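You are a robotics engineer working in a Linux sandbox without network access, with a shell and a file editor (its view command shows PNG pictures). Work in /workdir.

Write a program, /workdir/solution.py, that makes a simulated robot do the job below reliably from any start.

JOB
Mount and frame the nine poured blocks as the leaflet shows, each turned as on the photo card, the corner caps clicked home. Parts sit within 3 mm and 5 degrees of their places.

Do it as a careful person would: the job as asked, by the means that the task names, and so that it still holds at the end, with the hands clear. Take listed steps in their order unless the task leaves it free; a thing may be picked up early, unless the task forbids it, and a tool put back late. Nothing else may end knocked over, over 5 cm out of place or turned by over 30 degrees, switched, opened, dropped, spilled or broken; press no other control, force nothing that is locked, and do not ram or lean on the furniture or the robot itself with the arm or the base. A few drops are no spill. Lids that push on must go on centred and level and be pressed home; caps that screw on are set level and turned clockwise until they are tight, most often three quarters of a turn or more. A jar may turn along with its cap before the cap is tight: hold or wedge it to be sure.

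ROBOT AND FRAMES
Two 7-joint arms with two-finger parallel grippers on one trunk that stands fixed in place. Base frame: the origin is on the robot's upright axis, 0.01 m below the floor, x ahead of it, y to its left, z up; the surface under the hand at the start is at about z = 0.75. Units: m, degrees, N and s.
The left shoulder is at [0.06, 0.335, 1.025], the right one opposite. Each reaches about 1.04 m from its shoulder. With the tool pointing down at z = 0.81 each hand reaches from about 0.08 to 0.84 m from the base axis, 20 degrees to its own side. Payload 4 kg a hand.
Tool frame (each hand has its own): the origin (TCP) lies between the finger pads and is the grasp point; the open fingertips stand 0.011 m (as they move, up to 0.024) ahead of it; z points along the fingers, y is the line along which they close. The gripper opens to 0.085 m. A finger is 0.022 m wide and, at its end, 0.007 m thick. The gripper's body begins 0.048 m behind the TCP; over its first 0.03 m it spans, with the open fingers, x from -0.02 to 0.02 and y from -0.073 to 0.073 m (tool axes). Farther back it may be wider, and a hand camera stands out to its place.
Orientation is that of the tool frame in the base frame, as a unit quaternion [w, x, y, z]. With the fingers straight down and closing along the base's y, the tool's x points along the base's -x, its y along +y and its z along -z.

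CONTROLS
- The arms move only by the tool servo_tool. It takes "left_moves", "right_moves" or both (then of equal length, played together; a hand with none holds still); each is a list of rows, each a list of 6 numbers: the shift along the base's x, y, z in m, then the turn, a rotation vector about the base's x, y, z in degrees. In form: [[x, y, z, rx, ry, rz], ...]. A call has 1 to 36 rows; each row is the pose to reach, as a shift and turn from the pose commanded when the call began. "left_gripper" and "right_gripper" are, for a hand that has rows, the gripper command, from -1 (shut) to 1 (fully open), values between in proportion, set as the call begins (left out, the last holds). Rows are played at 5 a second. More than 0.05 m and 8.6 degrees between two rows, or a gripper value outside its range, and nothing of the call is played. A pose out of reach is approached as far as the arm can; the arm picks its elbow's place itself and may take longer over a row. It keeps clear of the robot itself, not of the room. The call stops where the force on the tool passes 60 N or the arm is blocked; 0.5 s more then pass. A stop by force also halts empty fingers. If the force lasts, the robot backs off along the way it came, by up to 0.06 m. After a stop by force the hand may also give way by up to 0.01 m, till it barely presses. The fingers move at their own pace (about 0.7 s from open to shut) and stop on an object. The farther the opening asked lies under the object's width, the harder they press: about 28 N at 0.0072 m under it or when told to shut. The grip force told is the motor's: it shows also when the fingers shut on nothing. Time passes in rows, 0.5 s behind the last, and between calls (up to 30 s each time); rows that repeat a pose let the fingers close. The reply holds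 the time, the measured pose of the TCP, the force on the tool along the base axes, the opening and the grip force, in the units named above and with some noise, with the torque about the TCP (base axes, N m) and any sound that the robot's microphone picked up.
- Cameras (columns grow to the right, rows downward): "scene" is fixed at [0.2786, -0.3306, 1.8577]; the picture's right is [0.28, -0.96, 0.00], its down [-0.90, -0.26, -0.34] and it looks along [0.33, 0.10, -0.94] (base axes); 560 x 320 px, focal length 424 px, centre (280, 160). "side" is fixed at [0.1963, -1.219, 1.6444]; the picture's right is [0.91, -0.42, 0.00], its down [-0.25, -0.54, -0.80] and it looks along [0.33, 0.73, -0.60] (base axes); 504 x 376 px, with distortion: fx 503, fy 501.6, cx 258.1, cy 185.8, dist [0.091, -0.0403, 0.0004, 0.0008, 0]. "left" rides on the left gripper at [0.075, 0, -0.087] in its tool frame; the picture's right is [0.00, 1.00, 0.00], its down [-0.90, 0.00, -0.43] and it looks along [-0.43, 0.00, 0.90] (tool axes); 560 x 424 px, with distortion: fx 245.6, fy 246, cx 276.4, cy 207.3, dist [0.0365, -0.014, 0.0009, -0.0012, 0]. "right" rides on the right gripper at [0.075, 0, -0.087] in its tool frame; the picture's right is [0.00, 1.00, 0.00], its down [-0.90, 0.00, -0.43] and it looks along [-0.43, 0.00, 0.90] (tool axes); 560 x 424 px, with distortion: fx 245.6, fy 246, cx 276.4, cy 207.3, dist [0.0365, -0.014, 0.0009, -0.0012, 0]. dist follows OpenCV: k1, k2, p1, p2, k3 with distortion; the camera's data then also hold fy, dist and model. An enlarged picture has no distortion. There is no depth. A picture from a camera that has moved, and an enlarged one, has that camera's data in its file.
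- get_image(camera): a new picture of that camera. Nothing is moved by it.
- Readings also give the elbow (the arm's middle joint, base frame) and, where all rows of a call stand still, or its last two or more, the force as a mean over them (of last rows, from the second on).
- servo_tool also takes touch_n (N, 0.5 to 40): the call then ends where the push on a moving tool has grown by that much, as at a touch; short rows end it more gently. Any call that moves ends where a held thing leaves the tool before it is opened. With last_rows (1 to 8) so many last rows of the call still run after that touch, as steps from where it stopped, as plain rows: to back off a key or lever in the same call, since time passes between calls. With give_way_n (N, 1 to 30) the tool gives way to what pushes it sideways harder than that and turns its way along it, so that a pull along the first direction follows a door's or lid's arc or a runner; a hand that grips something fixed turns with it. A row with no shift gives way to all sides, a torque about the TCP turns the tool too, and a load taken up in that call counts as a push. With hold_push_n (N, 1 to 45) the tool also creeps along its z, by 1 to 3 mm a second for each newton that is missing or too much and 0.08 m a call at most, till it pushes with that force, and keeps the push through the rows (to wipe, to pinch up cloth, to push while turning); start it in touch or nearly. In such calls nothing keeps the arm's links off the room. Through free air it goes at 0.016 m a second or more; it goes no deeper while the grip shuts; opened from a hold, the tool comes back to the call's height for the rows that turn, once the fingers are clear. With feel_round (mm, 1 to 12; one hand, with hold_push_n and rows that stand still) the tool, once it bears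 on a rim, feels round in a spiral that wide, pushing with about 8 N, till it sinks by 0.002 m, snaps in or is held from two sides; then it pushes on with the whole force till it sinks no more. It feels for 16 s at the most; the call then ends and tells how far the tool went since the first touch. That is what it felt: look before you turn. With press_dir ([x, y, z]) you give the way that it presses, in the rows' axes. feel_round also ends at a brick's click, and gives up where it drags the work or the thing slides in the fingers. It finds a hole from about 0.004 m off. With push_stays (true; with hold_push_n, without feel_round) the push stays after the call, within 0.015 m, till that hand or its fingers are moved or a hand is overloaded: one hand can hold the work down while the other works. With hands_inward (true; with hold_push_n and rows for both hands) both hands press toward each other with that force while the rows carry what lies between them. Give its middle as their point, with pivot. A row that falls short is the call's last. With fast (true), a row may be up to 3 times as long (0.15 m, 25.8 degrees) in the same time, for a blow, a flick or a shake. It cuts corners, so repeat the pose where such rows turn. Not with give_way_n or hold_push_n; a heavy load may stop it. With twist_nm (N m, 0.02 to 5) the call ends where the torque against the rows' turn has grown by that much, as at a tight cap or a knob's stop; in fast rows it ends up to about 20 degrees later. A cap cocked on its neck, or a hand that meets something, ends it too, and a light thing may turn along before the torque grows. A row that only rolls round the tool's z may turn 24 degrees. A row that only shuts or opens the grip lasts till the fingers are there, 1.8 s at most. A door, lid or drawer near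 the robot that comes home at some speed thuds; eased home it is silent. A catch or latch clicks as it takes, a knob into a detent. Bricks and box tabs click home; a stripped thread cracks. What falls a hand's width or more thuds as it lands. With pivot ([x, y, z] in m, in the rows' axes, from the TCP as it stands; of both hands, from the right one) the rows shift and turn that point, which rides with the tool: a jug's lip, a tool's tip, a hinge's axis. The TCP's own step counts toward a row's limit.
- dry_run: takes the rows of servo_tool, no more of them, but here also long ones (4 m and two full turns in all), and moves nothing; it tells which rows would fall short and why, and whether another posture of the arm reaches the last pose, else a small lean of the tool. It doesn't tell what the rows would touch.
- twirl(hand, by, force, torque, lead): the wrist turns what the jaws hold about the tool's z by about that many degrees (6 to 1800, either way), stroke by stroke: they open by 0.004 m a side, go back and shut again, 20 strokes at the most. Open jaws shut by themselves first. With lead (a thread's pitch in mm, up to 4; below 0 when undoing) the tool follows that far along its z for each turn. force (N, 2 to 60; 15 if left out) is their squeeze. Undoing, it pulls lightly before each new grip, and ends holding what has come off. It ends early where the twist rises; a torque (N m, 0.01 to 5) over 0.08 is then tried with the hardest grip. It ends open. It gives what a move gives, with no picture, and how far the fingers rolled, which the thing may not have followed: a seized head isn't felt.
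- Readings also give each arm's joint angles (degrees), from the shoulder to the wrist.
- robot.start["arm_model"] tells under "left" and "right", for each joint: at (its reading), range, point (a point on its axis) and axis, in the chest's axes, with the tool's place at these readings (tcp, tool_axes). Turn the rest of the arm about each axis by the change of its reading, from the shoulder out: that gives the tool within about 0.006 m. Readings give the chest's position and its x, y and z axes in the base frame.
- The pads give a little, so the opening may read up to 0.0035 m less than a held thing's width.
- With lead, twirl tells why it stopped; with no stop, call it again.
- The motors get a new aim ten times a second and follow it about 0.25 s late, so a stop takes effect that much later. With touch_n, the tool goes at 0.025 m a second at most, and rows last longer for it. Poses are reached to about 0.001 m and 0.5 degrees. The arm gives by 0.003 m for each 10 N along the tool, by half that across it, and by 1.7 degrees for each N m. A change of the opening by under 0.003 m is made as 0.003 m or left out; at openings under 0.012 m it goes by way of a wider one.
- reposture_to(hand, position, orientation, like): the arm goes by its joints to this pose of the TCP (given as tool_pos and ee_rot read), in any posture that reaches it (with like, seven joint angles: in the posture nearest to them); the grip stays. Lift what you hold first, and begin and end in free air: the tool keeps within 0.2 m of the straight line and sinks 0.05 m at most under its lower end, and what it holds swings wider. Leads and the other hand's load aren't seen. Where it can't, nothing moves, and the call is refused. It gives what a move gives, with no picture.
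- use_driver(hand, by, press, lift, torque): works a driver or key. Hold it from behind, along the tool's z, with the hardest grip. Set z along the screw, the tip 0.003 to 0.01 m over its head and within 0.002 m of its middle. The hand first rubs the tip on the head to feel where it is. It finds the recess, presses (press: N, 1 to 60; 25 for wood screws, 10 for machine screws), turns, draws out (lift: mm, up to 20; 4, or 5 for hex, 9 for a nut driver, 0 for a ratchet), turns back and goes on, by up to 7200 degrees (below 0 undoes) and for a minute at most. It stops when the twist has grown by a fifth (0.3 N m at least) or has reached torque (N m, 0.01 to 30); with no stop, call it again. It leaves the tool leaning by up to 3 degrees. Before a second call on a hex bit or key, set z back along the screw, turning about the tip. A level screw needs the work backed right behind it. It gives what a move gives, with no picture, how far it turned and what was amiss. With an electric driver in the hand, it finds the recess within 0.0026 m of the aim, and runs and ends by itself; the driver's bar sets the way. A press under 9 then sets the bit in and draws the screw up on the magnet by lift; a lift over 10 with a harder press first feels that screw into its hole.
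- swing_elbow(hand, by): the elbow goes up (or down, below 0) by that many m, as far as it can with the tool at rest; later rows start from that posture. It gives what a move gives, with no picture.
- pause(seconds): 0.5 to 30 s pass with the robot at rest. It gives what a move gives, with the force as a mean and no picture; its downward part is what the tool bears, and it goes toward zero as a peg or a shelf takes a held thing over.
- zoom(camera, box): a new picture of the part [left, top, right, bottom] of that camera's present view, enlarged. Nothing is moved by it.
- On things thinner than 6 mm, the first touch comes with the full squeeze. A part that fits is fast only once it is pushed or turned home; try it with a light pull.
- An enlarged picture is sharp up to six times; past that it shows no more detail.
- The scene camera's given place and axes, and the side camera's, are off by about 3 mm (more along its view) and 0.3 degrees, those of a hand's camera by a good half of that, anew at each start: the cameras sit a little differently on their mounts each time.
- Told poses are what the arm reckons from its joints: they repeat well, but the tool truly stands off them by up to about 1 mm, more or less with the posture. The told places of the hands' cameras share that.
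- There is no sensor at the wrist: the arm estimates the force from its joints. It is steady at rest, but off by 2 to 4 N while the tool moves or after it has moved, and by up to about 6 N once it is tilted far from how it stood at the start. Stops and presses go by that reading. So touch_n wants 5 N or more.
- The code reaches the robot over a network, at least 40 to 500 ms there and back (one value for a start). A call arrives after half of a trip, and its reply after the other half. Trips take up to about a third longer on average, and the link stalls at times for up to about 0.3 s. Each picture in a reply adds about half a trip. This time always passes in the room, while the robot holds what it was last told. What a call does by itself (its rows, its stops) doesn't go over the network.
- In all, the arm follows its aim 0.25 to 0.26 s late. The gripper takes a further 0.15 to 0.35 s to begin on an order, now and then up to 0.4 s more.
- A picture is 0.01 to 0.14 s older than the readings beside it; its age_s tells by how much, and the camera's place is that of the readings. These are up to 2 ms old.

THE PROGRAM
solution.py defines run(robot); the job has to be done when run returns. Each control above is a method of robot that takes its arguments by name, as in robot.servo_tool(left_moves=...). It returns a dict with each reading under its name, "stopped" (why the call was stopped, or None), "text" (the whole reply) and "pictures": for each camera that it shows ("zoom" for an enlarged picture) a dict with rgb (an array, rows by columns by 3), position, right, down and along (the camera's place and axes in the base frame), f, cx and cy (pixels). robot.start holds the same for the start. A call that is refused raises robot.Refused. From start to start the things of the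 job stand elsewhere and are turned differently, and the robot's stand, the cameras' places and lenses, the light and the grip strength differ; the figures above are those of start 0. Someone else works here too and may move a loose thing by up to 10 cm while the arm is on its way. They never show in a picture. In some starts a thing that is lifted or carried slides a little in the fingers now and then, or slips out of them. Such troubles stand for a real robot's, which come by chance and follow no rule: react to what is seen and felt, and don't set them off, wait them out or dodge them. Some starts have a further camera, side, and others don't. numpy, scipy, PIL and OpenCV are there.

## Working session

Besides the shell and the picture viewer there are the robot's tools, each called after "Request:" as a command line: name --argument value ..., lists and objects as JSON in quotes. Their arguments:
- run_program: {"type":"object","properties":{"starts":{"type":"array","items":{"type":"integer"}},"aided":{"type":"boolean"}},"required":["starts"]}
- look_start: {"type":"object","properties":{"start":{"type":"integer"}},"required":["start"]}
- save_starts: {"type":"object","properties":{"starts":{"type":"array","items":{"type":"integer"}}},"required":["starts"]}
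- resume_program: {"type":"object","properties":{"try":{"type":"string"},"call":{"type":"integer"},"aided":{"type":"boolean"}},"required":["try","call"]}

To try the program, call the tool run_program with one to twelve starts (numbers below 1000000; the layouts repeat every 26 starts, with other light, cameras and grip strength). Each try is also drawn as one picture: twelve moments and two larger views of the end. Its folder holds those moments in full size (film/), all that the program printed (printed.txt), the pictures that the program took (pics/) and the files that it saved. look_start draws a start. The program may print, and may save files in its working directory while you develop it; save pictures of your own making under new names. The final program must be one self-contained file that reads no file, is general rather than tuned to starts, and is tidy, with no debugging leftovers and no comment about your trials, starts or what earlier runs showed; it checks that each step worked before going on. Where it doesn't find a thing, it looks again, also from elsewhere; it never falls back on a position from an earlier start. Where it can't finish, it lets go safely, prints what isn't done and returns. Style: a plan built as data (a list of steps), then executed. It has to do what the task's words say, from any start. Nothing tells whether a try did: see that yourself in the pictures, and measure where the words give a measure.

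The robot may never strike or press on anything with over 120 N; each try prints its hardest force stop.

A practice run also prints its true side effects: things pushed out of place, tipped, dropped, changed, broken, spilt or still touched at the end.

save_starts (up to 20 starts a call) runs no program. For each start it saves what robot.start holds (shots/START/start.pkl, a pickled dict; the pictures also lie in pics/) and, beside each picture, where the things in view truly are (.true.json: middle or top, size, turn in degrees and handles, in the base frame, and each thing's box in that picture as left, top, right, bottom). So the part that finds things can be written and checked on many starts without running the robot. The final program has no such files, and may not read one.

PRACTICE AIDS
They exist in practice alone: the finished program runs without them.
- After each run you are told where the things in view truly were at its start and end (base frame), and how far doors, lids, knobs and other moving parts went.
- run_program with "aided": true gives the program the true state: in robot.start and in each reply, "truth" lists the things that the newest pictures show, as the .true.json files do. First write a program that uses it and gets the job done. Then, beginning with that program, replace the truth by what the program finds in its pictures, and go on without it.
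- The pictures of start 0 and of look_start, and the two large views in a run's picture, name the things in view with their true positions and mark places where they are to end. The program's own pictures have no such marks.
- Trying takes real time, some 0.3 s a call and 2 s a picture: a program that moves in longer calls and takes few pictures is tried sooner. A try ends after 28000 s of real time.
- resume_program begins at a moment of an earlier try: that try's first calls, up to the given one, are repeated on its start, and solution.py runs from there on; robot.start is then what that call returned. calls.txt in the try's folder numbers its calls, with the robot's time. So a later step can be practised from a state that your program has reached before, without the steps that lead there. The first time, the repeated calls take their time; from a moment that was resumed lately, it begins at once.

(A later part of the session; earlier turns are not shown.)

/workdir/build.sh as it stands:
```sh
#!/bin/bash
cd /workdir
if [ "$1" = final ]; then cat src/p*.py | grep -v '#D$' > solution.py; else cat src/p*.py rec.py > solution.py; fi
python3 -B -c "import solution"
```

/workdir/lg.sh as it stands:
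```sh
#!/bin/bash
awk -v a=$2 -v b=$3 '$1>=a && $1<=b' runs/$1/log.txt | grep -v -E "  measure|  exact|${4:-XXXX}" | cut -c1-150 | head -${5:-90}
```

Request:
run_program --starts '[242,243,244,245,246,247,248,249,250,251,252,253]'

```text
start 242: the program ran to its end; ended at 1004 s after 515 calls; force stops 0; side effects: none; picture: runs/032_start242/film.png
truly, at the start (base frame, m): backing board middle [0.663, -0.098, 0.757], turned -91.0 degrees; purple poured block middle [0.575, -0.383, 0.748], turned 1.0 degrees; pink poured block middle [0.537, -0.307, 0.748], turned -3.0 degrees; red poured block middle [0.372, -0.308, 0.748], turned -15.0 degrees; blue poured block middle [0.732, -0.323, 0.748], turned -39.0 degrees; white poured block middle [0.616, -0.303, 0.748], turned -138.0 degrees; orange poured block middle [0.469, -0.344, 0.748], turned 167.0 degrees; teal poured block middle [0.715, -0.475, 0.748], turned -121.0 degrees; green poured block middle [0.432, -0.472, 0.748], turned 61.0 degrees; yellow poured block middle [0.402, -0.088, 0.748], turned -178.0 degrees; long frame rail middle [0.592, 0.089, 0.746], turned -7.0 degrees; short frame rail middle [0.659, 0.125, 0.746], turned -4.0 degrees; long frame rail middle [0.786, 0.373, 0.746], turned 43.0 degrees; short frame rail middle [0.782, 0.212, 0.746], turned -167.0 degrees; corner cap middle [0.597, 0.179, 0.745], turned -160.0 degrees; corner cap middle [0.454, 0.254, 0.745], turned -99.0 degrees
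truly, at the end (base frame, m): backing board middle [0.664, -0.098, 0.757], turned -90.0 degrees; purple poured block middle [0.715, -0.036, 0.759], turned -91.0 degrees; pink poured block middle [0.714, -0.098, 0.759], turned -90.0 degrees; red poured block middle [0.714, -0.161, 0.759], turned -90.0 degrees; blue poured block middle [0.652, -0.036, 0.759], turned -90.0 degrees; white poured block middle [0.652, -0.098, 0.759], turned -90.0 degrees; orange poured block middle [0.652, -0.159, 0.759], turned -90.0 degrees; teal poured block middle [0.591, -0.035, 0.759], turned -90.0 degrees; green poured block middle [0.591, -0.096, 0.759], turned -90.0 degrees; yellow poured block middle [0.59, -0.159, 0.759], turned -90.0 degrees; long frame rail middle [0.653, 0.011, 0.761], turned 0.0 degrees; short frame rail middle [0.771, -0.099, 0.761], turned 90.0 degrees; long frame rail middle [0.652, -0.206, 0.761], turned 0.0 degrees; short frame rail middle [0.535, -0.097, 0.761], turned 90.0 degrees; corner cap middle [0.533, -0.205, 0.774], turned -148.0 degrees; corner cap middle [0.535, 0.011, 0.774], turned 69.0 degrees
middle left block: it slipped out of the fingers
The picture is mounted and framed.

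start 243: the program ran to its end; ended at 985 s after 505 calls; force stops 0; side effects: none; picture: runs/032_start243/film.png
truly, at the start (base frame, m): backing board middle [0.66, -0.142, 0.761], turned -92.0 degrees; purple poured block middle [0.425, -0.317, 0.752], turned 170.0 degrees; pink poured block middle [0.665, -0.38, 0.752], turned -140.0 degrees; red poured block middle [0.584, -0.307, 0.752], turned -70.0 degrees; blue poured block middle [0.685, -0.615, 0.752], turned 122.0 degrees; white poured block middle [0.57, -0.583, 0.752], turned 39.0 degrees; orange poured block middle [0.506, -0.404, 0.752], turned 123.0 degrees; teal poured block middle [0.664, -0.303, 0.752], turned -155.0 degrees; green poured block middle [0.69, -0.505, 0.752], turned -46.0 degrees; yellow poured block middle [0.782, -0.363, 0.752], turned -2.0 degrees; long frame rail middle [0.659, 0.0, 0.75], turned -3.0 degrees; short frame rail middle [0.638, 0.048, 0.75], turned -7.0 degrees; long frame rail middle [0.66, 0.116, 0.75], turned -1.0 degrees; short frame rail middle [0.613, 0.202, 0.75], turned -176.0 degrees; corner cap middle [0.908, 0.244, 0.749], turned -85.0 degrees; corner cap middle [0.68, 0.339, 0.749], turned -32.0 degrees
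truly, at the end (base frame, m): backing board middle [0.662, -0.142, 0.761], turned -92.0 degrees; purple poured block middle [0.715, -0.082, 0.763], turned -92.0 degrees; pink poured block middle [0.712, -0.144, 0.763], turned -92.0 degrees; red poured block middle [0.71, -0.206, 0.763], turned -92.0 degrees; blue poured block middle [0.652, -0.081, 0.763], turned -92.0 degrees; white poured block middle [0.65, -0.142, 0.763], turned -92.0 degrees; orange poured block middle [0.648, -0.203, 0.763], turned -92.0 degrees; teal poured block middle [0.591, -0.078, 0.763], turned -92.0 degrees; green poured block middle [0.589, -0.14, 0.763], turned -92.0 degrees; yellow poured block middle [0.586, -0.202, 0.763], turned -92.0 degrees; long frame rail middle [0.654, -0.034, 0.765], turned -2.0 degrees; short frame rail middle [0.768, -0.146, 0.765], turned 88.0 degrees; long frame rail middle [0.646, -0.25, 0.765], turned -2.0 degrees; short frame rail middle [0.532, -0.138, 0.765], turned 88.0 degrees; corner cap middle [0.528, -0.245, 0.778], turned -91.0 degrees; corner cap middle [0.536, -0.03, 0.778], turned -44.0 degrees
top middle block: it slipped out of the fingers
middle middle block: it slipped out of the fingers
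The picture is mounted and framed.

start 244: the program ran to its end; ended at 1044 s after 529 calls; force stops 0; side effects: none; picture: runs/032_start244/film.png
truly, at the start (base frame, m): backing board middle [0.67, -0.119, 0.755], turned -85.0 degrees; purple poured block middle [0.818, -0.325, 0.746], turned -139.0 degrees; pink poured block middle [0.788, -0.48, 0.746], turned -72.0 degrees; red poured block middle [0.672, -0.304, 0.746], turned -77.0 degrees; blue poured block middle [0.757, -0.405, 0.746], turned -108.0 degrees; white poured block middle [0.623, -0.391, 0.746], turned 154.0 degrees; orange poured block middle [0.68, -0.516, 0.746], turned -169.0 degrees; teal poured block middle [0.79, -0.569, 0.746], turned 164.0 degrees; green poured block middle [0.485, -0.233, 0.746], turned -119.0 degrees; yellow poured block middle [0.535, -0.514, 0.746], turned 143.0 degrees; long frame rail middle [0.715, 0.04, 0.744], turned 0.0 degrees; short frame rail middle [0.708, 0.083, 0.744], turned 2.0 degrees; long frame rail middle [0.678, 0.12, 0.744], turned 4.0 degrees; short frame rail middle [0.692, 0.294, 0.744], turned -156.0 degrees; corner cap middle [0.805, 0.164, 0.743], turned -120.0 degrees; corner cap middle [0.408, 0.055, 0.743], turned -131.0 degrees
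truly, at the end (base frame, m): backing board middle [0.638, -0.121, 0.755], turned -85.0 degrees; purple poured block middle [0.684, -0.055, 0.757], turned -85.0 degrees; pink poured block middle [0.689, -0.117, 0.757], turned -85.0 degrees; red poured block middle [0.694, -0.179, 0.757], turned -85.0 degrees; blue poured block middle [0.621, -0.061, 0.757], turned -85.0 degrees; white poured block middle [0.627, -0.122, 0.757], turned -85.0 degrees; orange poured block middle [0.632, -0.183, 0.757], turned -85.0 degrees; teal poured block middle [0.56, -0.065, 0.757], turned -85.0 degrees; green poured block middle [0.566, -0.127, 0.757], turned -85.0 degrees; yellow poured block middle [0.571, -0.189, 0.757], turned -86.0 degrees; long frame rail middle [0.618, -0.014, 0.759], turned 5.0 degrees; short frame rail middle [0.744, -0.113, 0.759], turned 95.0 degrees; long frame rail middle [0.636, -0.23, 0.759], turned 5.0 degrees; short frame rail middle [0.51, -0.132, 0.759], turned 95.0 degrees; corner cap middle [0.518, -0.239, 0.772], turned -146.0 degrees; corner cap middle [0.753, -0.22, 0.772], turned -120.0 degrees
middle left block: it slipped out of the fingers
top rail: it slipped out of the fingers
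top right cap: it slipped out of the fingers
The picture is mounted and framed.

start 245: the program ran to its end; ended at 1053 s after 498 calls; force stops 0; side effects: none; picture: runs/032_start245/film.png
truly, at the start (base frame, m): backing board middle [0.667, 0.082, 0.751], turned -82.0 degrees; purple poured block middle [0.636, -0.095, 0.742], turned -7.0 degrees; pink poured block middle [0.855, -0.269, 0.742], turned -64.0 degrees; red poured block middle [0.471, -0.128, 0.742], turned -116.0 degrees; blue poured block middle [0.82, -0.16, 0.742], turned 123.0 degrees; white poured block middle [0.773, -0.284, 0.742], turned 102.0 degrees; orange poured block middle [0.728, -0.097, 0.742], turned 14.0 degrees; teal poured block middle [0.637, -0.311, 0.742], turned 12.0 degrees; green poured block middle [0.667, -0.167, 0.742], turned 123.0 degrees; yellow poured block middle [0.563, -0.14, 0.742], turned 112.0 degrees; long frame rail middle [0.613, 0.236, 0.74], turned 14.0 degrees; short frame rail middle [0.646, 0.307, 0.74], turned 15.0 degrees; long frame rail middle [0.677, 0.363, 0.74], turned 13.0 degrees; short frame rail middle [0.811, 0.511, 0.74], turned -81.0 degrees; corner cap middle [0.469, 0.488, 0.739], turned -28.0 degrees; corner cap middle [0.53, 0.5, 0.739], turned -173.0 degrees
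truly, at the end (base frame, m): backing board middle [0.667, 0.082, 0.751], turned -82.0 degrees; purple poured block middle [0.709, 0.15, 0.753], turned -82.0 degrees; pink poured block middle [0.717, 0.089, 0.753], turned -82.0 degrees; red poured block middle [0.725, 0.027, 0.753], turned -82.0 degrees; blue poured block middle [0.648, 0.141, 0.753], turned -82.0 degrees; white poured block middle [0.656, 0.08, 0.753], turned -82.0 degrees; orange poured block middle [0.663, 0.019, 0.753], turned -82.0 degrees; teal poured block middle [0.586, 0.133, 0.753], turned -82.0 degrees; green poured block middle [0.595, 0.072, 0.753], turned -82.0 degrees; yellow poured block middle [0.603, 0.011, 0.753], turned -82.0 degrees; long frame rail middle [0.641, 0.187, 0.755], turned 8.0 degrees; short frame rail middle [0.773, 0.096, 0.755], turned 98.0 degrees; long frame rail middle [0.671, -0.027, 0.755], turned 8.0 degrees; short frame rail middle [0.538, 0.064, 0.755], turned -82.0 degrees; corner cap middle [0.524, 0.171, 0.768], turned -68.0 degrees; corner cap middle [0.787, -0.011, 0.768], turned -140.0 degrees
The picture is mounted and framed.

start 246: the program ran to its end; ended at 1089 s after 502 calls; force stops 0; side effects: none; picture: runs/032_start246/film.png
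truly, at the start (base frame, m): backing board middle [0.652, 0.009, 0.749], turned -96.0 degrees; purple poured block middle [0.715, -0.34, 0.74], turned -64.0 degrees; pink poured block middle [0.642, -0.404, 0.74], turned 91.0 degrees; red poured block middle [0.776, -0.176, 0.74], turned 21.0 degrees; blue poured block middle [0.686, -0.238, 0.74], turned -175.0 degrees; white poured block middle [0.568, -0.314, 0.74], turned -70.0 degrees; orange poured block middle [0.666, -0.174, 0.74], turned 178.0 degrees; teal poured block middle [0.59, -0.209, 0.74], turned -110.0 degrees; green poured block middle [0.376, -0.05, 0.74], turned 148.0 degrees; yellow poured block middle [0.453, -0.361, 0.74], turned -32.0 degrees; long frame rail middle [0.638, 0.171, 0.738], turned 3.0 degrees; short frame rail middle [0.739, 0.369, 0.738], turned 3.0 degrees; long frame rail middle [0.656, 0.283, 0.738], turned 1.0 degrees; short frame rail middle [0.459, 0.411, 0.738], turned 84.0 degrees; corner cap middle [0.687, 0.469, 0.737], turned 22.0 degrees; corner cap middle [0.556, 0.405, 0.737], turned -86.0 degrees
truly, at the end (base frame, m): backing board middle [0.652, 0.009, 0.749], turned -96.0 degrees; purple poured block middle [0.709, 0.066, 0.751], turned -96.0 degrees; pink poured block middle [0.703, 0.004, 0.751], turned -96.0 degrees; red poured block middle [0.697, -0.058, 0.751], turned -96.0 degrees; blue poured block middle [0.647, 0.073, 0.751], turned -96.0 degrees; white poured block middle [0.641, 0.011, 0.751], turned -96.0 degrees; orange poured block middle [0.634, -0.05, 0.751], turned -96.0 degrees; teal poured block middle [0.586, 0.079, 0.751], turned -96.0 degrees; green poured block middle [0.58, 0.018, 0.751], turned -96.0 degrees; yellow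 poured block middle [0.573, -0.045, 0.751], turned -96.0 degrees; long frame rail middle [0.652, 0.118, 0.753], turned -6.0 degrees; short frame rail middle [0.523, 0.022, 0.753], turned -96.0 degrees; long frame rail middle [0.63, -0.097, 0.753], turned -6.0 degrees; short frame rail middle [0.759, -0.001, 0.753], turned 84.0 degrees; corner cap middle [0.512, -0.085, 0.766], turned -22.0 degrees; corner cap middle [0.535, 0.13, 0.766], turned -124.0 degrees
top left block: it sits badly in the fingers
top middle block: it slipped out of the fingers
The picture is mounted and framed.

start 247: the program ran to its end; ended at 1335 s after 654 calls; force stops 0; side effects: none; picture: runs/032_start247/film.png
truly, at the start (base frame, m): backing board middle [0.722, -0.05, 0.763], turned -87.0 degrees; purple poured block middle [0.697, -0.331, 0.754], turned -40.0 degrees; pink poured block middle [0.626, -0.526, 0.754], turned -127.0 degrees; red poured block middle [0.853, -0.436, 0.754], turned -15.0 degrees; blue poured block middle [0.829, -0.292, 0.754], turned 21.0 degrees; white poured block middle [0.532, -0.384, 0.754], turned -158.0 degrees; orange poured block middle [0.645, -0.249, 0.754], turned -101.0 degrees; teal poured block middle [0.497, -0.274, 0.754], turned 65.0 degrees; green poured block middle [0.676, -0.41, 0.754], turned 122.0 degrees; yellow poured block middle [0.717, -0.5, 0.754], turned -121.0 degrees; long frame rail middle [0.737, 0.114, 0.752], turned -1.0 degrees; short frame rail middle [0.732, 0.183, 0.752], turned -3.0 degrees; long frame rail middle [0.73, 0.227, 0.752], turned -2.0 degrees; short frame rail middle [0.923, 0.295, 0.752], turned -111.0 degrees; corner cap middle [0.782, 0.286, 0.751], turned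 48.0 degrees; corner cap middle [0.741, 0.339, 0.751], turned -83.0 degrees
truly, at the end (base frame, m): backing board middle [0.652, -0.054, 0.763], turned -87.0 degrees; purple poured block middle [0.7, 0.011, 0.765], turned -87.0 degrees; pink poured block middle [0.703, -0.052, 0.765], turned -87.0 degrees; red poured block middle [0.706, -0.113, 0.765], turned -87.0 degrees; blue poured block middle [0.638, 0.007, 0.765], turned -87.0 degrees; white poured block middle [0.641, -0.054, 0.765], turned -88.0 degrees; orange poured block middle [0.644, -0.116, 0.765], turned -87.0 degrees; teal poured block middle [0.576, 0.004, 0.765], turned -87.0 degrees; green poured block middle [0.579, -0.057, 0.765], turned -87.0 degrees; yellow poured block middle [0.582, -0.119, 0.765], turned -87.0 degrees; long frame rail middle [0.636, 0.054, 0.767], turned 3.0 degrees; short frame rail middle [0.759, -0.049, 0.767], turned 93.0 degrees; long frame rail middle [0.646, -0.162, 0.767], turned 3.0 degrees; short frame rail middle [0.522, -0.059, 0.767], turned 93.0 degrees; corner cap middle [0.764, -0.157, 0.78], turned -52.0 degrees; corner cap middle [0.518, 0.048, 0.78], turned -100.0 degrees
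bottom left block: it isn't where it was
bottom left block: it slipped out of the fingers
bottom rail: it can't be taken
bottom rail: it can't be taken
bottom rail: it can't be taken
The picture is mounted and framed.

start 248: the program ran to its end; ended at 1224 s after 514 calls; force stops 0; side effects: none; picture: runs/032_start248/film.png
truly, at the start (base frame, m): backing board middle [0.595, -0.03, 0.753], turned -89.0 degrees; purple poured block middle [0.583, -0.478, 0.744], turned 13.0 degrees; pink poured block middle [0.392, -0.251, 0.744], turned -25.0 degrees; red poured block middle [0.591, -0.273, 0.744], turned 21.0 degrees; blue poured block middle [0.801, -0.369, 0.744], turned -180.0 degrees; white poured block middle [0.695, -0.325, 0.744], turned 25.0 degrees; orange poured block middle [0.563, -0.381, 0.744], turned 160.0 degrees; teal poured block middle [0.72, -0.498, 0.744], turned 62.0 degrees; green poured block middle [0.766, -0.238, 0.744], turned -134.0 degrees; yellow poured block middle [0.502, -0.244, 0.744], turned -131.0 degrees; long frame rail middle [0.677, 0.13, 0.742], turned 5.0 degrees; short frame rail middle [0.508, 0.422, 0.742], turned 2.0 degrees; long frame rail middle [0.595, 0.207, 0.742], turned -11.0 degrees; short frame rail middle [0.586, 0.297, 0.742], turned 178.0 degrees; corner cap middle [0.65, 0.353, 0.741], turned -109.0 degrees; corner cap middle [0.459, 0.354, 0.741], turned 24.0 degrees
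truly, at the end (base frame, m): backing board middle [0.596, -0.03, 0.753], turned -89.0 degrees; purple poured block middle [0.646, 0.032, 0.755], turned -89.0 degrees; pink poured block middle [0.646, -0.029, 0.755], turned -89.0 degrees; red poured block middle [0.647, -0.091, 0.755], turned -89.0 degrees; blue poured block middle [0.583, 0.032, 0.755], turned -90.0 degrees; white poured block middle [0.585, -0.03, 0.755], turned -89.0 degrees; orange poured block middle [0.585, -0.091, 0.755], turned -89.0 degrees; teal poured block middle [0.522, 0.032, 0.755], turned -89.0 degrees; green poured block middle [0.523, -0.03, 0.755], turned -89.0 degrees; yellow poured block middle [0.523, -0.092, 0.755], turned -89.0 degrees; long frame rail middle [0.583, 0.078, 0.757], turned 0.0 degrees; short frame rail middle [0.465, -0.031, 0.757], turned -89.0 degrees; long frame rail middle [0.585, -0.138, 0.757], turned 1.0 degrees; short frame rail middle [0.702, -0.029, 0.757], turned -89.0 degrees; corner cap middle [0.701, 0.08, 0.771], turned -122.0 degrees; corner cap middle [0.465, 0.077, 0.771], turned -9.0 degrees
top left block: it isn't where it was
The picture is mounted and framed.

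start 249: the program ran to its end; ended at 1278 s after 582 calls; force stops 0; side effects: none; picture: runs/032_start249/film.png
truly, at the start (base frame, m): backing board middle [0.656, -0.092, 0.766], turned -94.0 degrees; purple poured block middle [0.698, -0.517, 0.757], turned 40.0 degrees; pink poured block middle [0.637, -0.587, 0.757], turned 5.0 degrees; red poured block middle [0.478, -0.314, 0.757], turned 51.0 degrees; blue poured block middle [0.639, -0.285, 0.757], turned 59.0 degrees; white poured block middle [0.622, -0.516, 0.757], turned 85.0 degrees; orange poured block middle [0.389, -0.377, 0.757], turned -92.0 degrees; teal poured block middle [0.375, -0.451, 0.757], turned 174.0 degrees; green poured block middle [0.719, -0.344, 0.757], turned 45.0 degrees; yellow poured block middle [0.56, -0.395, 0.757], turned -150.0 degrees; long frame rail middle [0.686, 0.052, 0.755], turned -5.0 degrees; short frame rail middle [0.515, 0.156, 0.755], turned 168.0 degrees; long frame rail middle [0.917, 0.326, 0.755], turned -148.0 degrees; short frame rail middle [0.63, 0.216, 0.755], turned -5.0 degrees; corner cap middle [0.743, 0.103, 0.754], turned -1.0 degrees; corner cap middle [0.561, 0.313, 0.754], turned 116.0 degrees
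truly, at the end (base frame, m): backing board middle [0.656, -0.092, 0.766], turned -94.0 degrees; purple poured block middle [0.711, -0.034, 0.768], turned -94.0 degrees; pink poured block middle [0.707, -0.095, 0.768], turned -93.0 degrees; red poured block middle [0.703, -0.158, 0.768], turned -93.0 degrees; blue poured block middle [0.648, -0.03, 0.768], turned -94.0 degrees; white poured block middle [0.645, -0.091, 0.768], turned -94.0 degrees; orange poured block middle [0.641, -0.153, 0.768], turned -93.0 degrees; teal poured block middle [0.587, -0.025, 0.768], turned -94.0 degrees; green poured block middle [0.583, -0.087, 0.768], turned -93.0 degrees; yellow poured block middle [0.579, -0.149, 0.768], turned -94.0 degrees; long frame rail middle [0.652, 0.016, 0.77], turned -4.0 degrees; short frame rail middle [0.527, -0.084, 0.77], turned 86.0 degrees; long frame rail middle [0.637, -0.199, 0.77], turned 176.0 degrees; short frame rail middle [0.763, -0.099, 0.77], turned 86.0 degrees; corner cap middle [0.769, 0.009, 0.784], turned -4.0 degrees; corner cap middle [0.52, -0.192, 0.784], turned 53.0 degrees
middle middle block: it slipped out of the fingers
top rail: it slipped out of the fingers
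top rail: the fingers met something
The picture is mounted and framed.

start 250: the program ran to its end; ended at 1304 s after 593 calls; force stops 0; side effects: none; picture: runs/032_start250/film.png
truly, at the start (base frame, m): backing board middle [0.7, 0.116, 0.762], turned -80.0 degrees; purple poured block middle [0.756, -0.337, 0.753], turned -103.0 degrees; pink poured block middle [0.757, -0.251, 0.753], turned 85.0 degrees; red poured block middle [0.548, -0.062, 0.753], turned 106.0 degrees; blue poured block middle [0.682, -0.081, 0.753], turned 106.0 degrees; white poured block middle [0.592, -0.129, 0.753], turned -158.0 degrees; orange poured block middle [0.649, -0.263, 0.753], turned -166.0 degrees; teal poured block middle [0.844, -0.019, 0.753], turned -76.0 degrees; green poured block middle [0.913, -0.146, 0.753], turned -143.0 degrees; yellow poured block middle [0.759, -0.073, 0.753], turned 134.0 degrees; long frame rail middle [0.626, 0.258, 0.751], turned 10.0 degrees; short frame rail middle [0.687, 0.32, 0.751], turned 12.0 degrees; long frame rail middle [0.713, 0.388, 0.751], turned 10.0 degrees; short frame rail middle [0.728, 0.46, 0.751], turned 6.0 degrees; corner cap middle [0.457, 0.319, 0.75], turned 89.0 degrees; corner cap middle [0.733, 0.52, 0.75], turned 156.0 degrees
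truly, at the end (base frame, m): backing board middle [0.701, 0.116, 0.762], turned -80.0 degrees; purple poured block middle [0.741, 0.186, 0.764], turned -80.0 degrees; pink poured block middle [0.751, 0.124, 0.764], turned -80.0 degrees; red poured block middle [0.762, 0.064, 0.764], turned -80.0 degrees; blue poured block middle [0.679, 0.175, 0.764], turned -80.0 degrees; white poured block middle [0.69, 0.114, 0.764], turned -80.0 degrees; orange poured block middle [0.7, 0.054, 0.764], turned -80.0 degrees; teal poured block middle [0.618, 0.164, 0.764], turned -80.0 degrees; green poured block middle [0.629, 0.104, 0.764], turned -80.0 degrees; yellow poured block middle [0.64, 0.043, 0.764], turned -80.0 degrees; long frame rail middle [0.671, 0.221, 0.766], turned 10.0 degrees; short frame rail middle [0.806, 0.135, 0.766], turned -80.0 degrees; long frame rail middle [0.709, 0.008, 0.766], turned 10.0 degrees; short frame rail middle [0.573, 0.094, 0.766], turned -80.0 degrees; corner cap middle [0.787, 0.241, 0.779], turned 152.0 degrees; corner cap middle [0.593, -0.013, 0.779], turned 91.0 degrees
top right block: it slipped out of the fingers
top right block: it isn't where it was
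top right cap: it didn't click
The picture is mounted and framed.

start 251: the program ran to its end; ended at 977 s after 459 calls; force stops 0; side effects: none; picture: runs/032_start251/film.png
truly, at the start (base frame, m): backing board middle [0.627, -0.141, 0.756], turned -91.0 degrees; purple poured block middle [0.751, -0.367, 0.747], turned 180.0 degrees; pink poured block middle [0.713, -0.59, 0.747], turned -124.0 degrees; red poured block middle [0.484, -0.518, 0.747], turned -14.0 degrees; blue poured block middle [0.707, -0.503, 0.747], turned -113.0 degrees; white poured block middle [0.571, -0.553, 0.747], turned 109.0 degrees; orange poured block middle [0.434, -0.279, 0.747], turned 157.0 degrees; teal poured block middle [0.504, -0.363, 0.747], turned 58.0 degrees; green poured block middle [0.608, -0.313, 0.747], turned -179.0 degrees; yellow poured block middle [0.549, -0.447, 0.747], turned -84.0 degrees; long frame rail middle [0.534, 0.036, 0.745], turned -1.0 degrees; short frame rail middle [0.602, 0.076, 0.745], turned -2.0 degrees; long frame rail middle [0.599, 0.117, 0.745], turned -1.0 degrees; short frame rail middle [0.646, 0.179, 0.745], turned -7.0 degrees; corner cap middle [0.431, 0.279, 0.744], turned 159.0 degrees; corner cap middle [0.48, 0.166, 0.744], turned -152.0 degrees
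truly, at the end (base frame, m): backing board middle [0.628, -0.14, 0.756], turned -91.0 degrees; purple poured block middle [0.68, -0.079, 0.758], turned -91.0 degrees; pink poured block middle [0.678, -0.141, 0.758], turned -91.0 degrees; red poured block middle [0.677, -0.203, 0.758], turned -91.0 degrees; blue poured block middle [0.617, -0.078, 0.758], turned -91.0 degrees; white poured block middle [0.617, -0.14, 0.758], turned -91.0 degrees; orange poured block middle [0.615, -0.202, 0.758], turned -91.0 degrees; teal poured block middle [0.556, -0.076, 0.758], turned -91.0 degrees; green poured block middle [0.555, -0.138, 0.758], turned -91.0 degrees; yellow poured block middle [0.553, -0.201, 0.758], turned -91.0 degrees; long frame rail middle [0.619, -0.032, 0.76], turned -1.0 degrees; short frame rail middle [0.734, -0.143, 0.76], turned 89.0 degrees; long frame rail middle [0.614, -0.248, 0.76], turned -1.0 degrees; short frame rail middle [0.498, -0.138, 0.76], turned -91.0 degrees; corner cap middle [0.732, -0.251, 0.773], turned 117.0 degrees; corner cap middle [0.736, -0.035, 0.773], turned -169.0 degrees
The picture is mounted and framed.

start 252: the program ran to its end; ended at 1036 s after 494 calls; force stops 0; side effects: none; picture: runs/032_start252/film.png
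truly, at the start (base frame, m): backing board middle [0.639, -0.125, 0.766], turned -92.0 degrees; purple poured block middle [0.616, -0.384, 0.757], turned 4.0 degrees; pink poured block middle [0.443, -0.298, 0.757], turned -72.0 degrees; red poured block middle [0.53, -0.436, 0.757], turned -39.0 degrees; blue poured block middle [0.575, -0.303, 0.757], turned -149.0 degrees; white poured block middle [0.373, -0.41, 0.757], turned -38.0 degrees; orange poured block middle [0.717, -0.53, 0.757], turned 76.0 degrees; teal poured block middle [0.45, -0.548, 0.757], turned 179.0 degrees; green poured block middle [0.717, -0.317, 0.757], turned 173.0 degrees; yellow poured block middle [0.579, -0.525, 0.757], turned -28.0 degrees; long frame rail middle [0.607, 0.047, 0.755], turned 1.0 degrees; short frame rail middle [0.637, 0.09, 0.755], turned 0.0 degrees; long frame rail middle [0.688, 0.303, 0.755], turned -172.0 degrees; short frame rail middle [0.614, 0.165, 0.755], turned 9.0 degrees; corner cap middle [0.659, 0.244, 0.754], turned 37.0 degrees; corner cap middle [0.798, 0.168, 0.754], turned -65.0 degrees
truly, at the end (base frame, m): backing board middle [0.639, -0.125, 0.766], turned -92.0 degrees; purple poured block middle [0.693, -0.064, 0.768], turned -92.0 degrees; pink poured block middle [0.69, -0.127, 0.768], turned -92.0 degrees; red poured block middle [0.688, -0.188, 0.768], turned -92.0 degrees; blue poured block middle [0.629, -0.063, 0.768], turned -92.0 degrees; white poured block middle [0.628, -0.124, 0.768], turned -92.0 degrees; orange poured block middle [0.626, -0.186, 0.768], turned -92.0 degrees; teal poured block middle [0.568, -0.061, 0.768], turned -92.0 degrees; green poured block middle [0.566, -0.122, 0.768], turned -92.0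 degrees; yellow poured block middle [0.564, -0.184, 0.768], turned -92.0 degrees; long frame rail middle [0.632, -0.016, 0.77], turned -2.0 degrees; short frame rail middle [0.746, -0.129, 0.77], turned 88.0 degrees; long frame rail middle [0.623, -0.232, 0.77], turned 178.0 degrees; short frame rail middle [0.509, -0.12, 0.77], turned -92.0 degrees; corner cap middle [0.506, -0.228, 0.783], turned -4.0 degrees; corner cap middle [0.75, -0.021, 0.783], turned -90.0 degrees
bottom left block: it isn't where it was
The picture is mounted and framed.

start 253: the program ran to its end; ended at 1232 s after 588 calls; force stops 0; side effects: none; picture: runs/032_start253/film.png
truly, at the start (base frame, m): backing board middle [0.685, -0.133, 0.75], turned -96.0 degrees; purple poured block middle [0.604, -0.455, 0.741], turned -81.0 degrees; pink poured block middle [0.402, -0.154, 0.741], turned -114.0 degrees; red poured block middle [0.677, -0.397, 0.741], turned -6.0 degrees; blue poured block middle [0.749, -0.495, 0.741], turned 60.0 degrees; white poured block middle [0.58, -0.336, 0.741], turned 163.0 degrees; orange poured block middle [0.513, -0.529, 0.741], turned -73.0 degrees; teal poured block middle [0.672, -0.57, 0.741], turned 101.0 degrees; green poured block middle [0.735, -0.336, 0.741], turned -172.0 degrees; yellow poured block middle [0.492, -0.352, 0.741], turned 89.0 degrees; long frame rail middle [0.577, 0.064, 0.739], turned -12.0 degrees; short frame rail middle [0.774, 0.066, 0.739], turned -12.0 degrees; long frame rail middle [0.805, 0.102, 0.739], turned -12.0 degrees; short frame rail middle [0.725, 0.272, 0.739], turned 168.0 degrees; corner cap middle [0.548, 0.186, 0.738], turned 68.0 degrees; corner cap middle [0.807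, 0.01, 0.738], turned -155.0 degrees
truly, at the end (base frame, m): backing board middle [0.588, -0.126, 0.75], turned -84.0 degrees; purple poured block middle [0.632, -0.059, 0.752], turned -84.0 degrees; pink poured block middle [0.639, -0.121, 0.752], turned -84.0 degrees; red poured block middle [0.645, -0.183, 0.752], turned -84.0 degrees; blue poured block middle [0.57, -0.066, 0.752], turned -84.0 degrees; white poured block middle [0.577, -0.127, 0.752], turned -84.0 degrees; orange poured block middle [0.584, -0.188, 0.752], turned -84.0 degrees; teal poured block middle [0.509, -0.072, 0.752], turned -84.0 degrees; green poured block middle [0.515, -0.133, 0.752], turned -84.0 degrees; yellow poured block middle [0.522, -0.195, 0.752], turned -84.0 degrees; long frame rail middle [0.565, -0.02, 0.754], turned 6.0 degrees; short frame rail middle [0.694, -0.115, 0.754], turned -84.0 degrees; long frame rail middle [0.589, -0.235, 0.754], turned 6.0 degrees; short frame rail middle [0.459, -0.14, 0.754], turned 96.0 degrees; corner cap middle [0.705, -0.222, 0.767], turned 31.0 degrees; corner cap middle [0.682, -0.007, 0.767], turned 170.0 degrees
calibrate the right camera: the board isn't where it was
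left rail: it slipped out of the fingers
The picture is mounted and framed.
```

```bash
cd /workdir && grep -n -B3 -A8 " drag " runs/028_start221/log.txt | cut -c1-150 | head -30; ./build.sh
```

```text
156- 333 bottom rail 858.1
157- 333   route inf right [  0.932   0.319   0.764  69.207 -20.037  -0.016] 0.034 seat
158- 338   route inf right [  0.932   0.319   0.764  69.202 -20.027   0.085] 0.034 seat
159: 338    drag [-0.135  0.     0.   ] ['cap']
160- 338    aside 0.08169840609934564 0.0 0.032 [-0.00243332  0.00065201  0.0275259 ]
161- 340    confirm 0 0.95 53 [ 0.2  0.2 -0.  -0.1 -0.3 -0.9]
162- 343    grip 0.016 20.7 [ 0.1 -0.5  0.1 -0.7  0.3  2.8]
163- 346    held 1.0 31 [ 0.1 -0.4  0.1  0.1 -0.4 -0.1]
164- 353    confirm 0 0.93 117 [ 0.1 -0.1 -0.1 -0.7  0.1  3.2]
165- 358    dragged [-0.9  0.  -0.9]
166- 362   route 0.8 left [   0.762    0.261    0.763 -100.94    -5.002   -0.113] 0.034 seat
167- 365    confirm 0 0.92 146 [-0.4 -0.1 -0.1 -0.2 -5.1  0.7]
```

Request:
run_program --starts '[247,250]' --aided true

```text
start 247: the program ran to its end; ended at 1311 s after 641 calls; force stops 0; side effects: none; picture: runs/033_start247/film.png
truly, at the start (base frame, m): backing board middle [0.722, -0.05, 0.763], turned -87.0 degrees; purple poured block middle [0.697, -0.331, 0.754], turned -40.0 degrees; pink poured block middle [0.626, -0.526, 0.754], turned -127.0 degrees; red poured block middle [0.853, -0.436, 0.754], turned -15.0 degrees; blue poured block middle [0.829, -0.292, 0.754], turned 21.0 degrees; white poured block middle [0.532, -0.384, 0.754], turned -158.0 degrees; orange poured block middle [0.645, -0.249, 0.754], turned -101.0 degrees; teal poured block middle [0.497, -0.274, 0.754], turned 65.0 degrees; green poured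 block middle [0.676, -0.41, 0.754], turned 122.0 degrees; yellow poured block middle [0.717, -0.5, 0.754], turned -121.0 degrees; long frame rail middle [0.737, 0.114, 0.752], turned -1.0 degrees; short frame rail middle [0.732, 0.183, 0.752], turned -3.0 degrees; long frame rail middle [0.73, 0.227, 0.752], turned -2.0 degrees; short frame rail middle [0.923, 0.295, 0.752], turned -111.0 degrees; corner cap middle [0.782, 0.286, 0.751], turned 48.0 degrees; corner cap middle [0.741, 0.339, 0.751], turned -83.0 degrees
truly, at the end (base frame, m): backing board middle [0.649, -0.053, 0.763], turned -87.0 degrees; purple poured block middle [0.698, 0.011, 0.765], turned -88.0 degrees; pink poured block middle [0.7, -0.052, 0.765], turned -87.0 degrees; red poured block middle [0.703, -0.113, 0.765], turned -88.0 degrees; blue poured block middle [0.636, 0.007, 0.765], turned -88.0 degrees; white poured block middle [0.638, -0.053, 0.765], turned -87.0 degrees; orange poured block middle [0.641, -0.115, 0.765], turned -87.0 degrees; teal poured block middle [0.573, 0.006, 0.765], turned -87.0 degrees; green poured block middle [0.576, -0.057, 0.765], turned -88.0 degrees; yellow poured block middle [0.579, -0.119, 0.765], turned -87.0 degrees; long frame rail middle [0.633, 0.054, 0.767], turned 3.0 degrees; short frame rail middle [0.756, -0.048, 0.767], turned 92.0 degrees; long frame rail middle [0.642, -0.162, 0.767], turned 3.0 degrees; short frame rail middle [0.52, -0.059, 0.767], turned 93.0 degrees; corner cap middle [0.761, -0.157, 0.78], turned 60.0 degrees; corner cap middle [0.515, 0.049, 0.78], turned -100.0 degrees
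  97 top left block: it slipped out of the fingers
 399 bottom rail: it can't be taken
 445 bottom rail: it can't be taken
 482 bottom rail: it can't be taken
 641 The picture is mounted and framed.

start 250: the program ran to its end; ended at 1269 s after 595 calls; force stops 0; side effects: none; picture: runs/033_start250/film.png
truly, at the start (base frame, m): backing board middle [0.7, 0.116, 0.762], turned -80.0 degrees; purple poured block middle [0.756, -0.337, 0.753], turned -103.0 degrees; pink poured block middle [0.757, -0.251, 0.753], turned 85.0 degrees; red poured block middle [0.548, -0.062, 0.753], turned 106.0 degrees; blue poured block middle [0.682, -0.081, 0.753], turned 106.0 degrees; white poured block middle [0.592, -0.129, 0.753], turned -158.0 degrees; orange poured block middle [0.649, -0.263, 0.753], turned -166.0 degrees; teal poured block middle [0.844, -0.019, 0.753], turned -76.0 degrees; green poured block middle [0.913, -0.146, 0.753], turned -143.0 degrees; yellow poured block middle [0.759, -0.073, 0.753], turned 134.0 degrees; long frame rail middle [0.626, 0.258, 0.751], turned 10.0 degrees; short frame rail middle [0.687, 0.32, 0.751], turned 12.0 degrees; long frame rail middle [0.713, 0.388, 0.751], turned 10.0 degrees; short frame rail middle [0.728, 0.46, 0.751], turned 6.0 degrees; corner cap middle [0.457, 0.319, 0.75], turned 89.0 degrees; corner cap middle [0.733, 0.52, 0.75], turned 156.0 degrees
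truly, at the end (base frame, m): backing board middle [0.7, 0.116, 0.762], turned -80.0 degrees; purple poured block middle [0.74, 0.185, 0.764], turned -80.0 degrees; pink poured block middle [0.75, 0.125, 0.764], turned -80.0 degrees; red poured block middle [0.761, 0.064, 0.764], turned -80.0 degrees; blue poured block middle [0.678, 0.175, 0.764], turned -80.0 degrees; white poured block middle [0.689, 0.114, 0.764], turned -80.0 degrees; orange poured block middle [0.699, 0.054, 0.764], turned -80.0 degrees; teal poured block middle [0.617, 0.164, 0.764], turned -80.0 degrees; green poured block middle [0.628, 0.104, 0.764], turned -80.0 degrees; yellow poured block middle [0.639, 0.043, 0.764], turned -80.0 degrees; long frame rail middle [0.67, 0.22, 0.766], turned 10.0 degrees; short frame rail middle [0.806, 0.134, 0.766], turned -80.0 degrees; long frame rail middle [0.708, 0.007, 0.766], turned 10.0 degrees; short frame rail middle [0.572, 0.094, 0.766], turned -80.0 degrees; corner cap middle [0.786, 0.241, 0.779], turned 165.0 degrees; corner cap middle [0.591, -0.013, 0.779], turned 135.0 degrees
 153 top right block: it slipped out of the fingers
 595 The picture is mounted and framed.
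```

View /workdir/runs/032_start247/film.png

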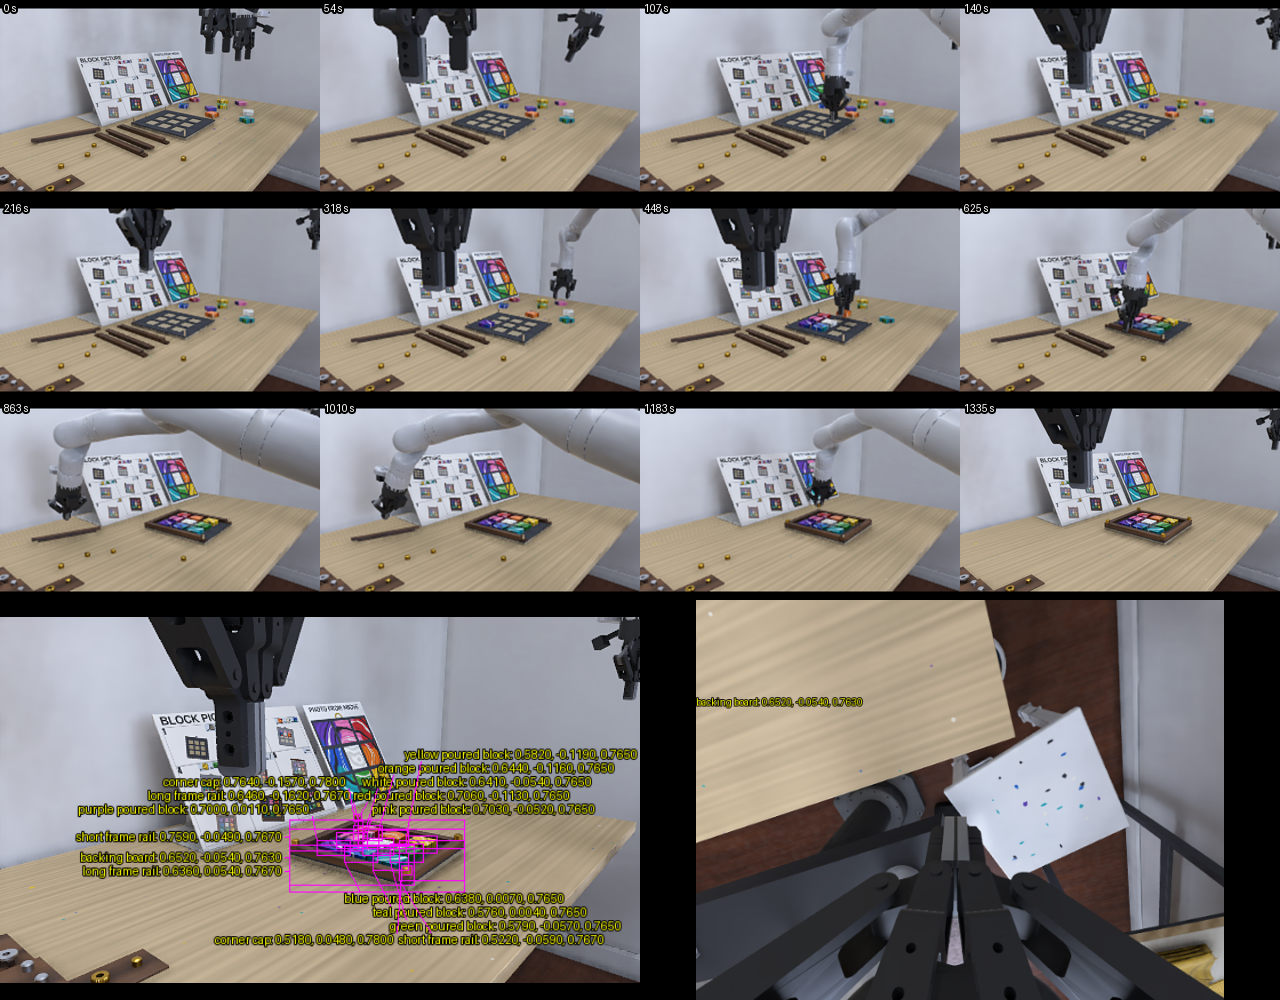

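```bash
cd /workdir && ./lg.sh 033_start247 350 520 "align|confirm" 36; grep -E "press|cap top|heard" runs/033_start250/log.txt | sed -n 1,60p | awk '/heard/{print prev; print} /cap top/{print} {prev=$0}' | cut -c1-120; grep -h dragged runs/0{27,28,29,30,31}*/log.txt | awk '{$1="";print}' | tr -d '\n' | sed 's/dragged//g' | cut -c1-1400
```

```text
 351   route inf right [  0.932   0.32    0.774  69.197 -20.021   0.091] 0.034 seat
 351    drag [-0.13384316  0.01763545  0.        ] ['cap']
 351    aside 0.08168354977340264 0.0 0.032 [-0.00243332  0.00065201  0.0275259 ]
 356    grip 0.0159 18.7 [-0.  -0.3  0.4 -4.6 -1.4 -0.8]
 359    held 1.0 30 [-0.1 -0.1  0.1 -0.  -0.6 -0.1]
 371    dragged [ 1.4 -0.4  0.2]
 381   route inf right [  0.934   0.32    0.774  72.1   -19.91   -0.004] 0.034 seat
 381    drag [-0.13179681  0.02923354  0.        ] []
 389    dragged [ 1.8 -0.5  0.7]
 399   route inf right [  0.935   0.32    0.774  72.191 -19.911   0.004] 0.034 seat
 399 bottom rail: it can't be taken
 399 bottom rail 822.9
 399   route inf right [  0.935   0.32    0.774  72.191 -19.911   0.004] 0.034 seat
 401   route inf right [  0.935   0.32    0.774  72.13  -20.021   0.104] 0.034 seat
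 401    drag [-0.12874742  0.04060915  0.        ] []
 409    dragged [ 0.6 -0.2  0.9]
 415   route inf right [  0.94    0.319   0.773  72.692 -19.992   0.021] 0.034 seat
 415    drag [-0.13857575  0.05741744  0.        ] ['cap']
 415    aside 0.020411082373690433 0.0 0.032 [-0.00136114  0.          0.02684755]
 420    grip 0.0159 18.7 [-0.3 -0.8 -0.6  0.4 -6.7 -5.3]
 423    held 1.0 29 [-0.   0.   0.1 -0.  -0.3  0.1]
 435    dragged [-0.1 -0.8  0.2]
 445   route inf right [  0.944   0.318   0.773  72.25  -19.938  -0.004] 0.034 seat
 445 bottom rail: it can't be taken
 445 bottom rail 923.7
 445   route inf right [  0.944   0.318   0.773  72.25  -19.938  -0.004] 0.034 seat
 447   route inf right [  0.943   0.318   0.774  72.258 -20.028   0.103] 0.034 seat
 447    drag [-0.04461439  0.00587848  0.        ] []
 454    dragged [ 4.7  0.1 10. ]
 458   route inf right [  0.901   0.325   0.774  79.922 -20.011   0.066] 0.034 seat
 458    drag [-0.13384695 -0.01760662  0.        ] ['cap']
 458    aside 5.21548545196239e-09 0.0 0.032 [0.         0.         0.02598008]
 463    grip 0.0159 18.8 [-0.1 -0.   0.1  2.2 -1.9 -2.4]
 466    held 1.0 28 [-0.1  0.1  0.1 -0.1 -0.  -0.3]
 478    dragged [ 1.3 -1.1 -0.2]
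 482   route inf right [  0.819   0.267   0.773 -75.907 -19.999  -0.001] 0.034 seat
 496    cap top 1.7 [ 0. 15.  0.]
 501       press [ 0.7 -0.5  1.2] [-2.2 -2.2 13.8]
 502    !! {'heard': 'snap'}
 525    cap top 2.0 [-15.  30.   0.]
 536       press [ 0.3 -0.5  0.9] [-6.2  1.3 26.6]
 537    !! {'heard': 'snap'}
 562    cap top 1.6 [-15.  -0.   0.]
 566       press [ 0.2 -0.4  1.2] [-1.9 -2.2 18.4]
 567    !! {'heard': 'snap'}
 589    cap top 1.6 [-30.  -0.   0.]
 592       press [0.2 0.  1.3] [-2.  -1.7 11.6]
 593    !! {'heard': 'snap'}
  [ 2.3 -1. 7.9]  [ 1.7 -0.1 7.9]  [0.4 0.8 5. ]  [5.5 0.1 4.7]  [-0.9 0. -0.9]  [0.6 0.6 0.7]  [ 0.9 -0.5 7. ]  [-1. 3.8 10.3]  [1.1 0.4 8. ]  [-3.4 -0.7 9. ]  [-1.4 0.3 -0.6]  [ 1.4 -0.4 8.1]  [-1.2 -0.6 5.7]  [ 2.7 -0.1 8.6]  [-0.2 -3.6 9. ]  [0.4 4.5 9.2]  [-0.7 -4.2 12.3]  [-3.3 1. 10.8]  [9.3 2.4 3.5]
```

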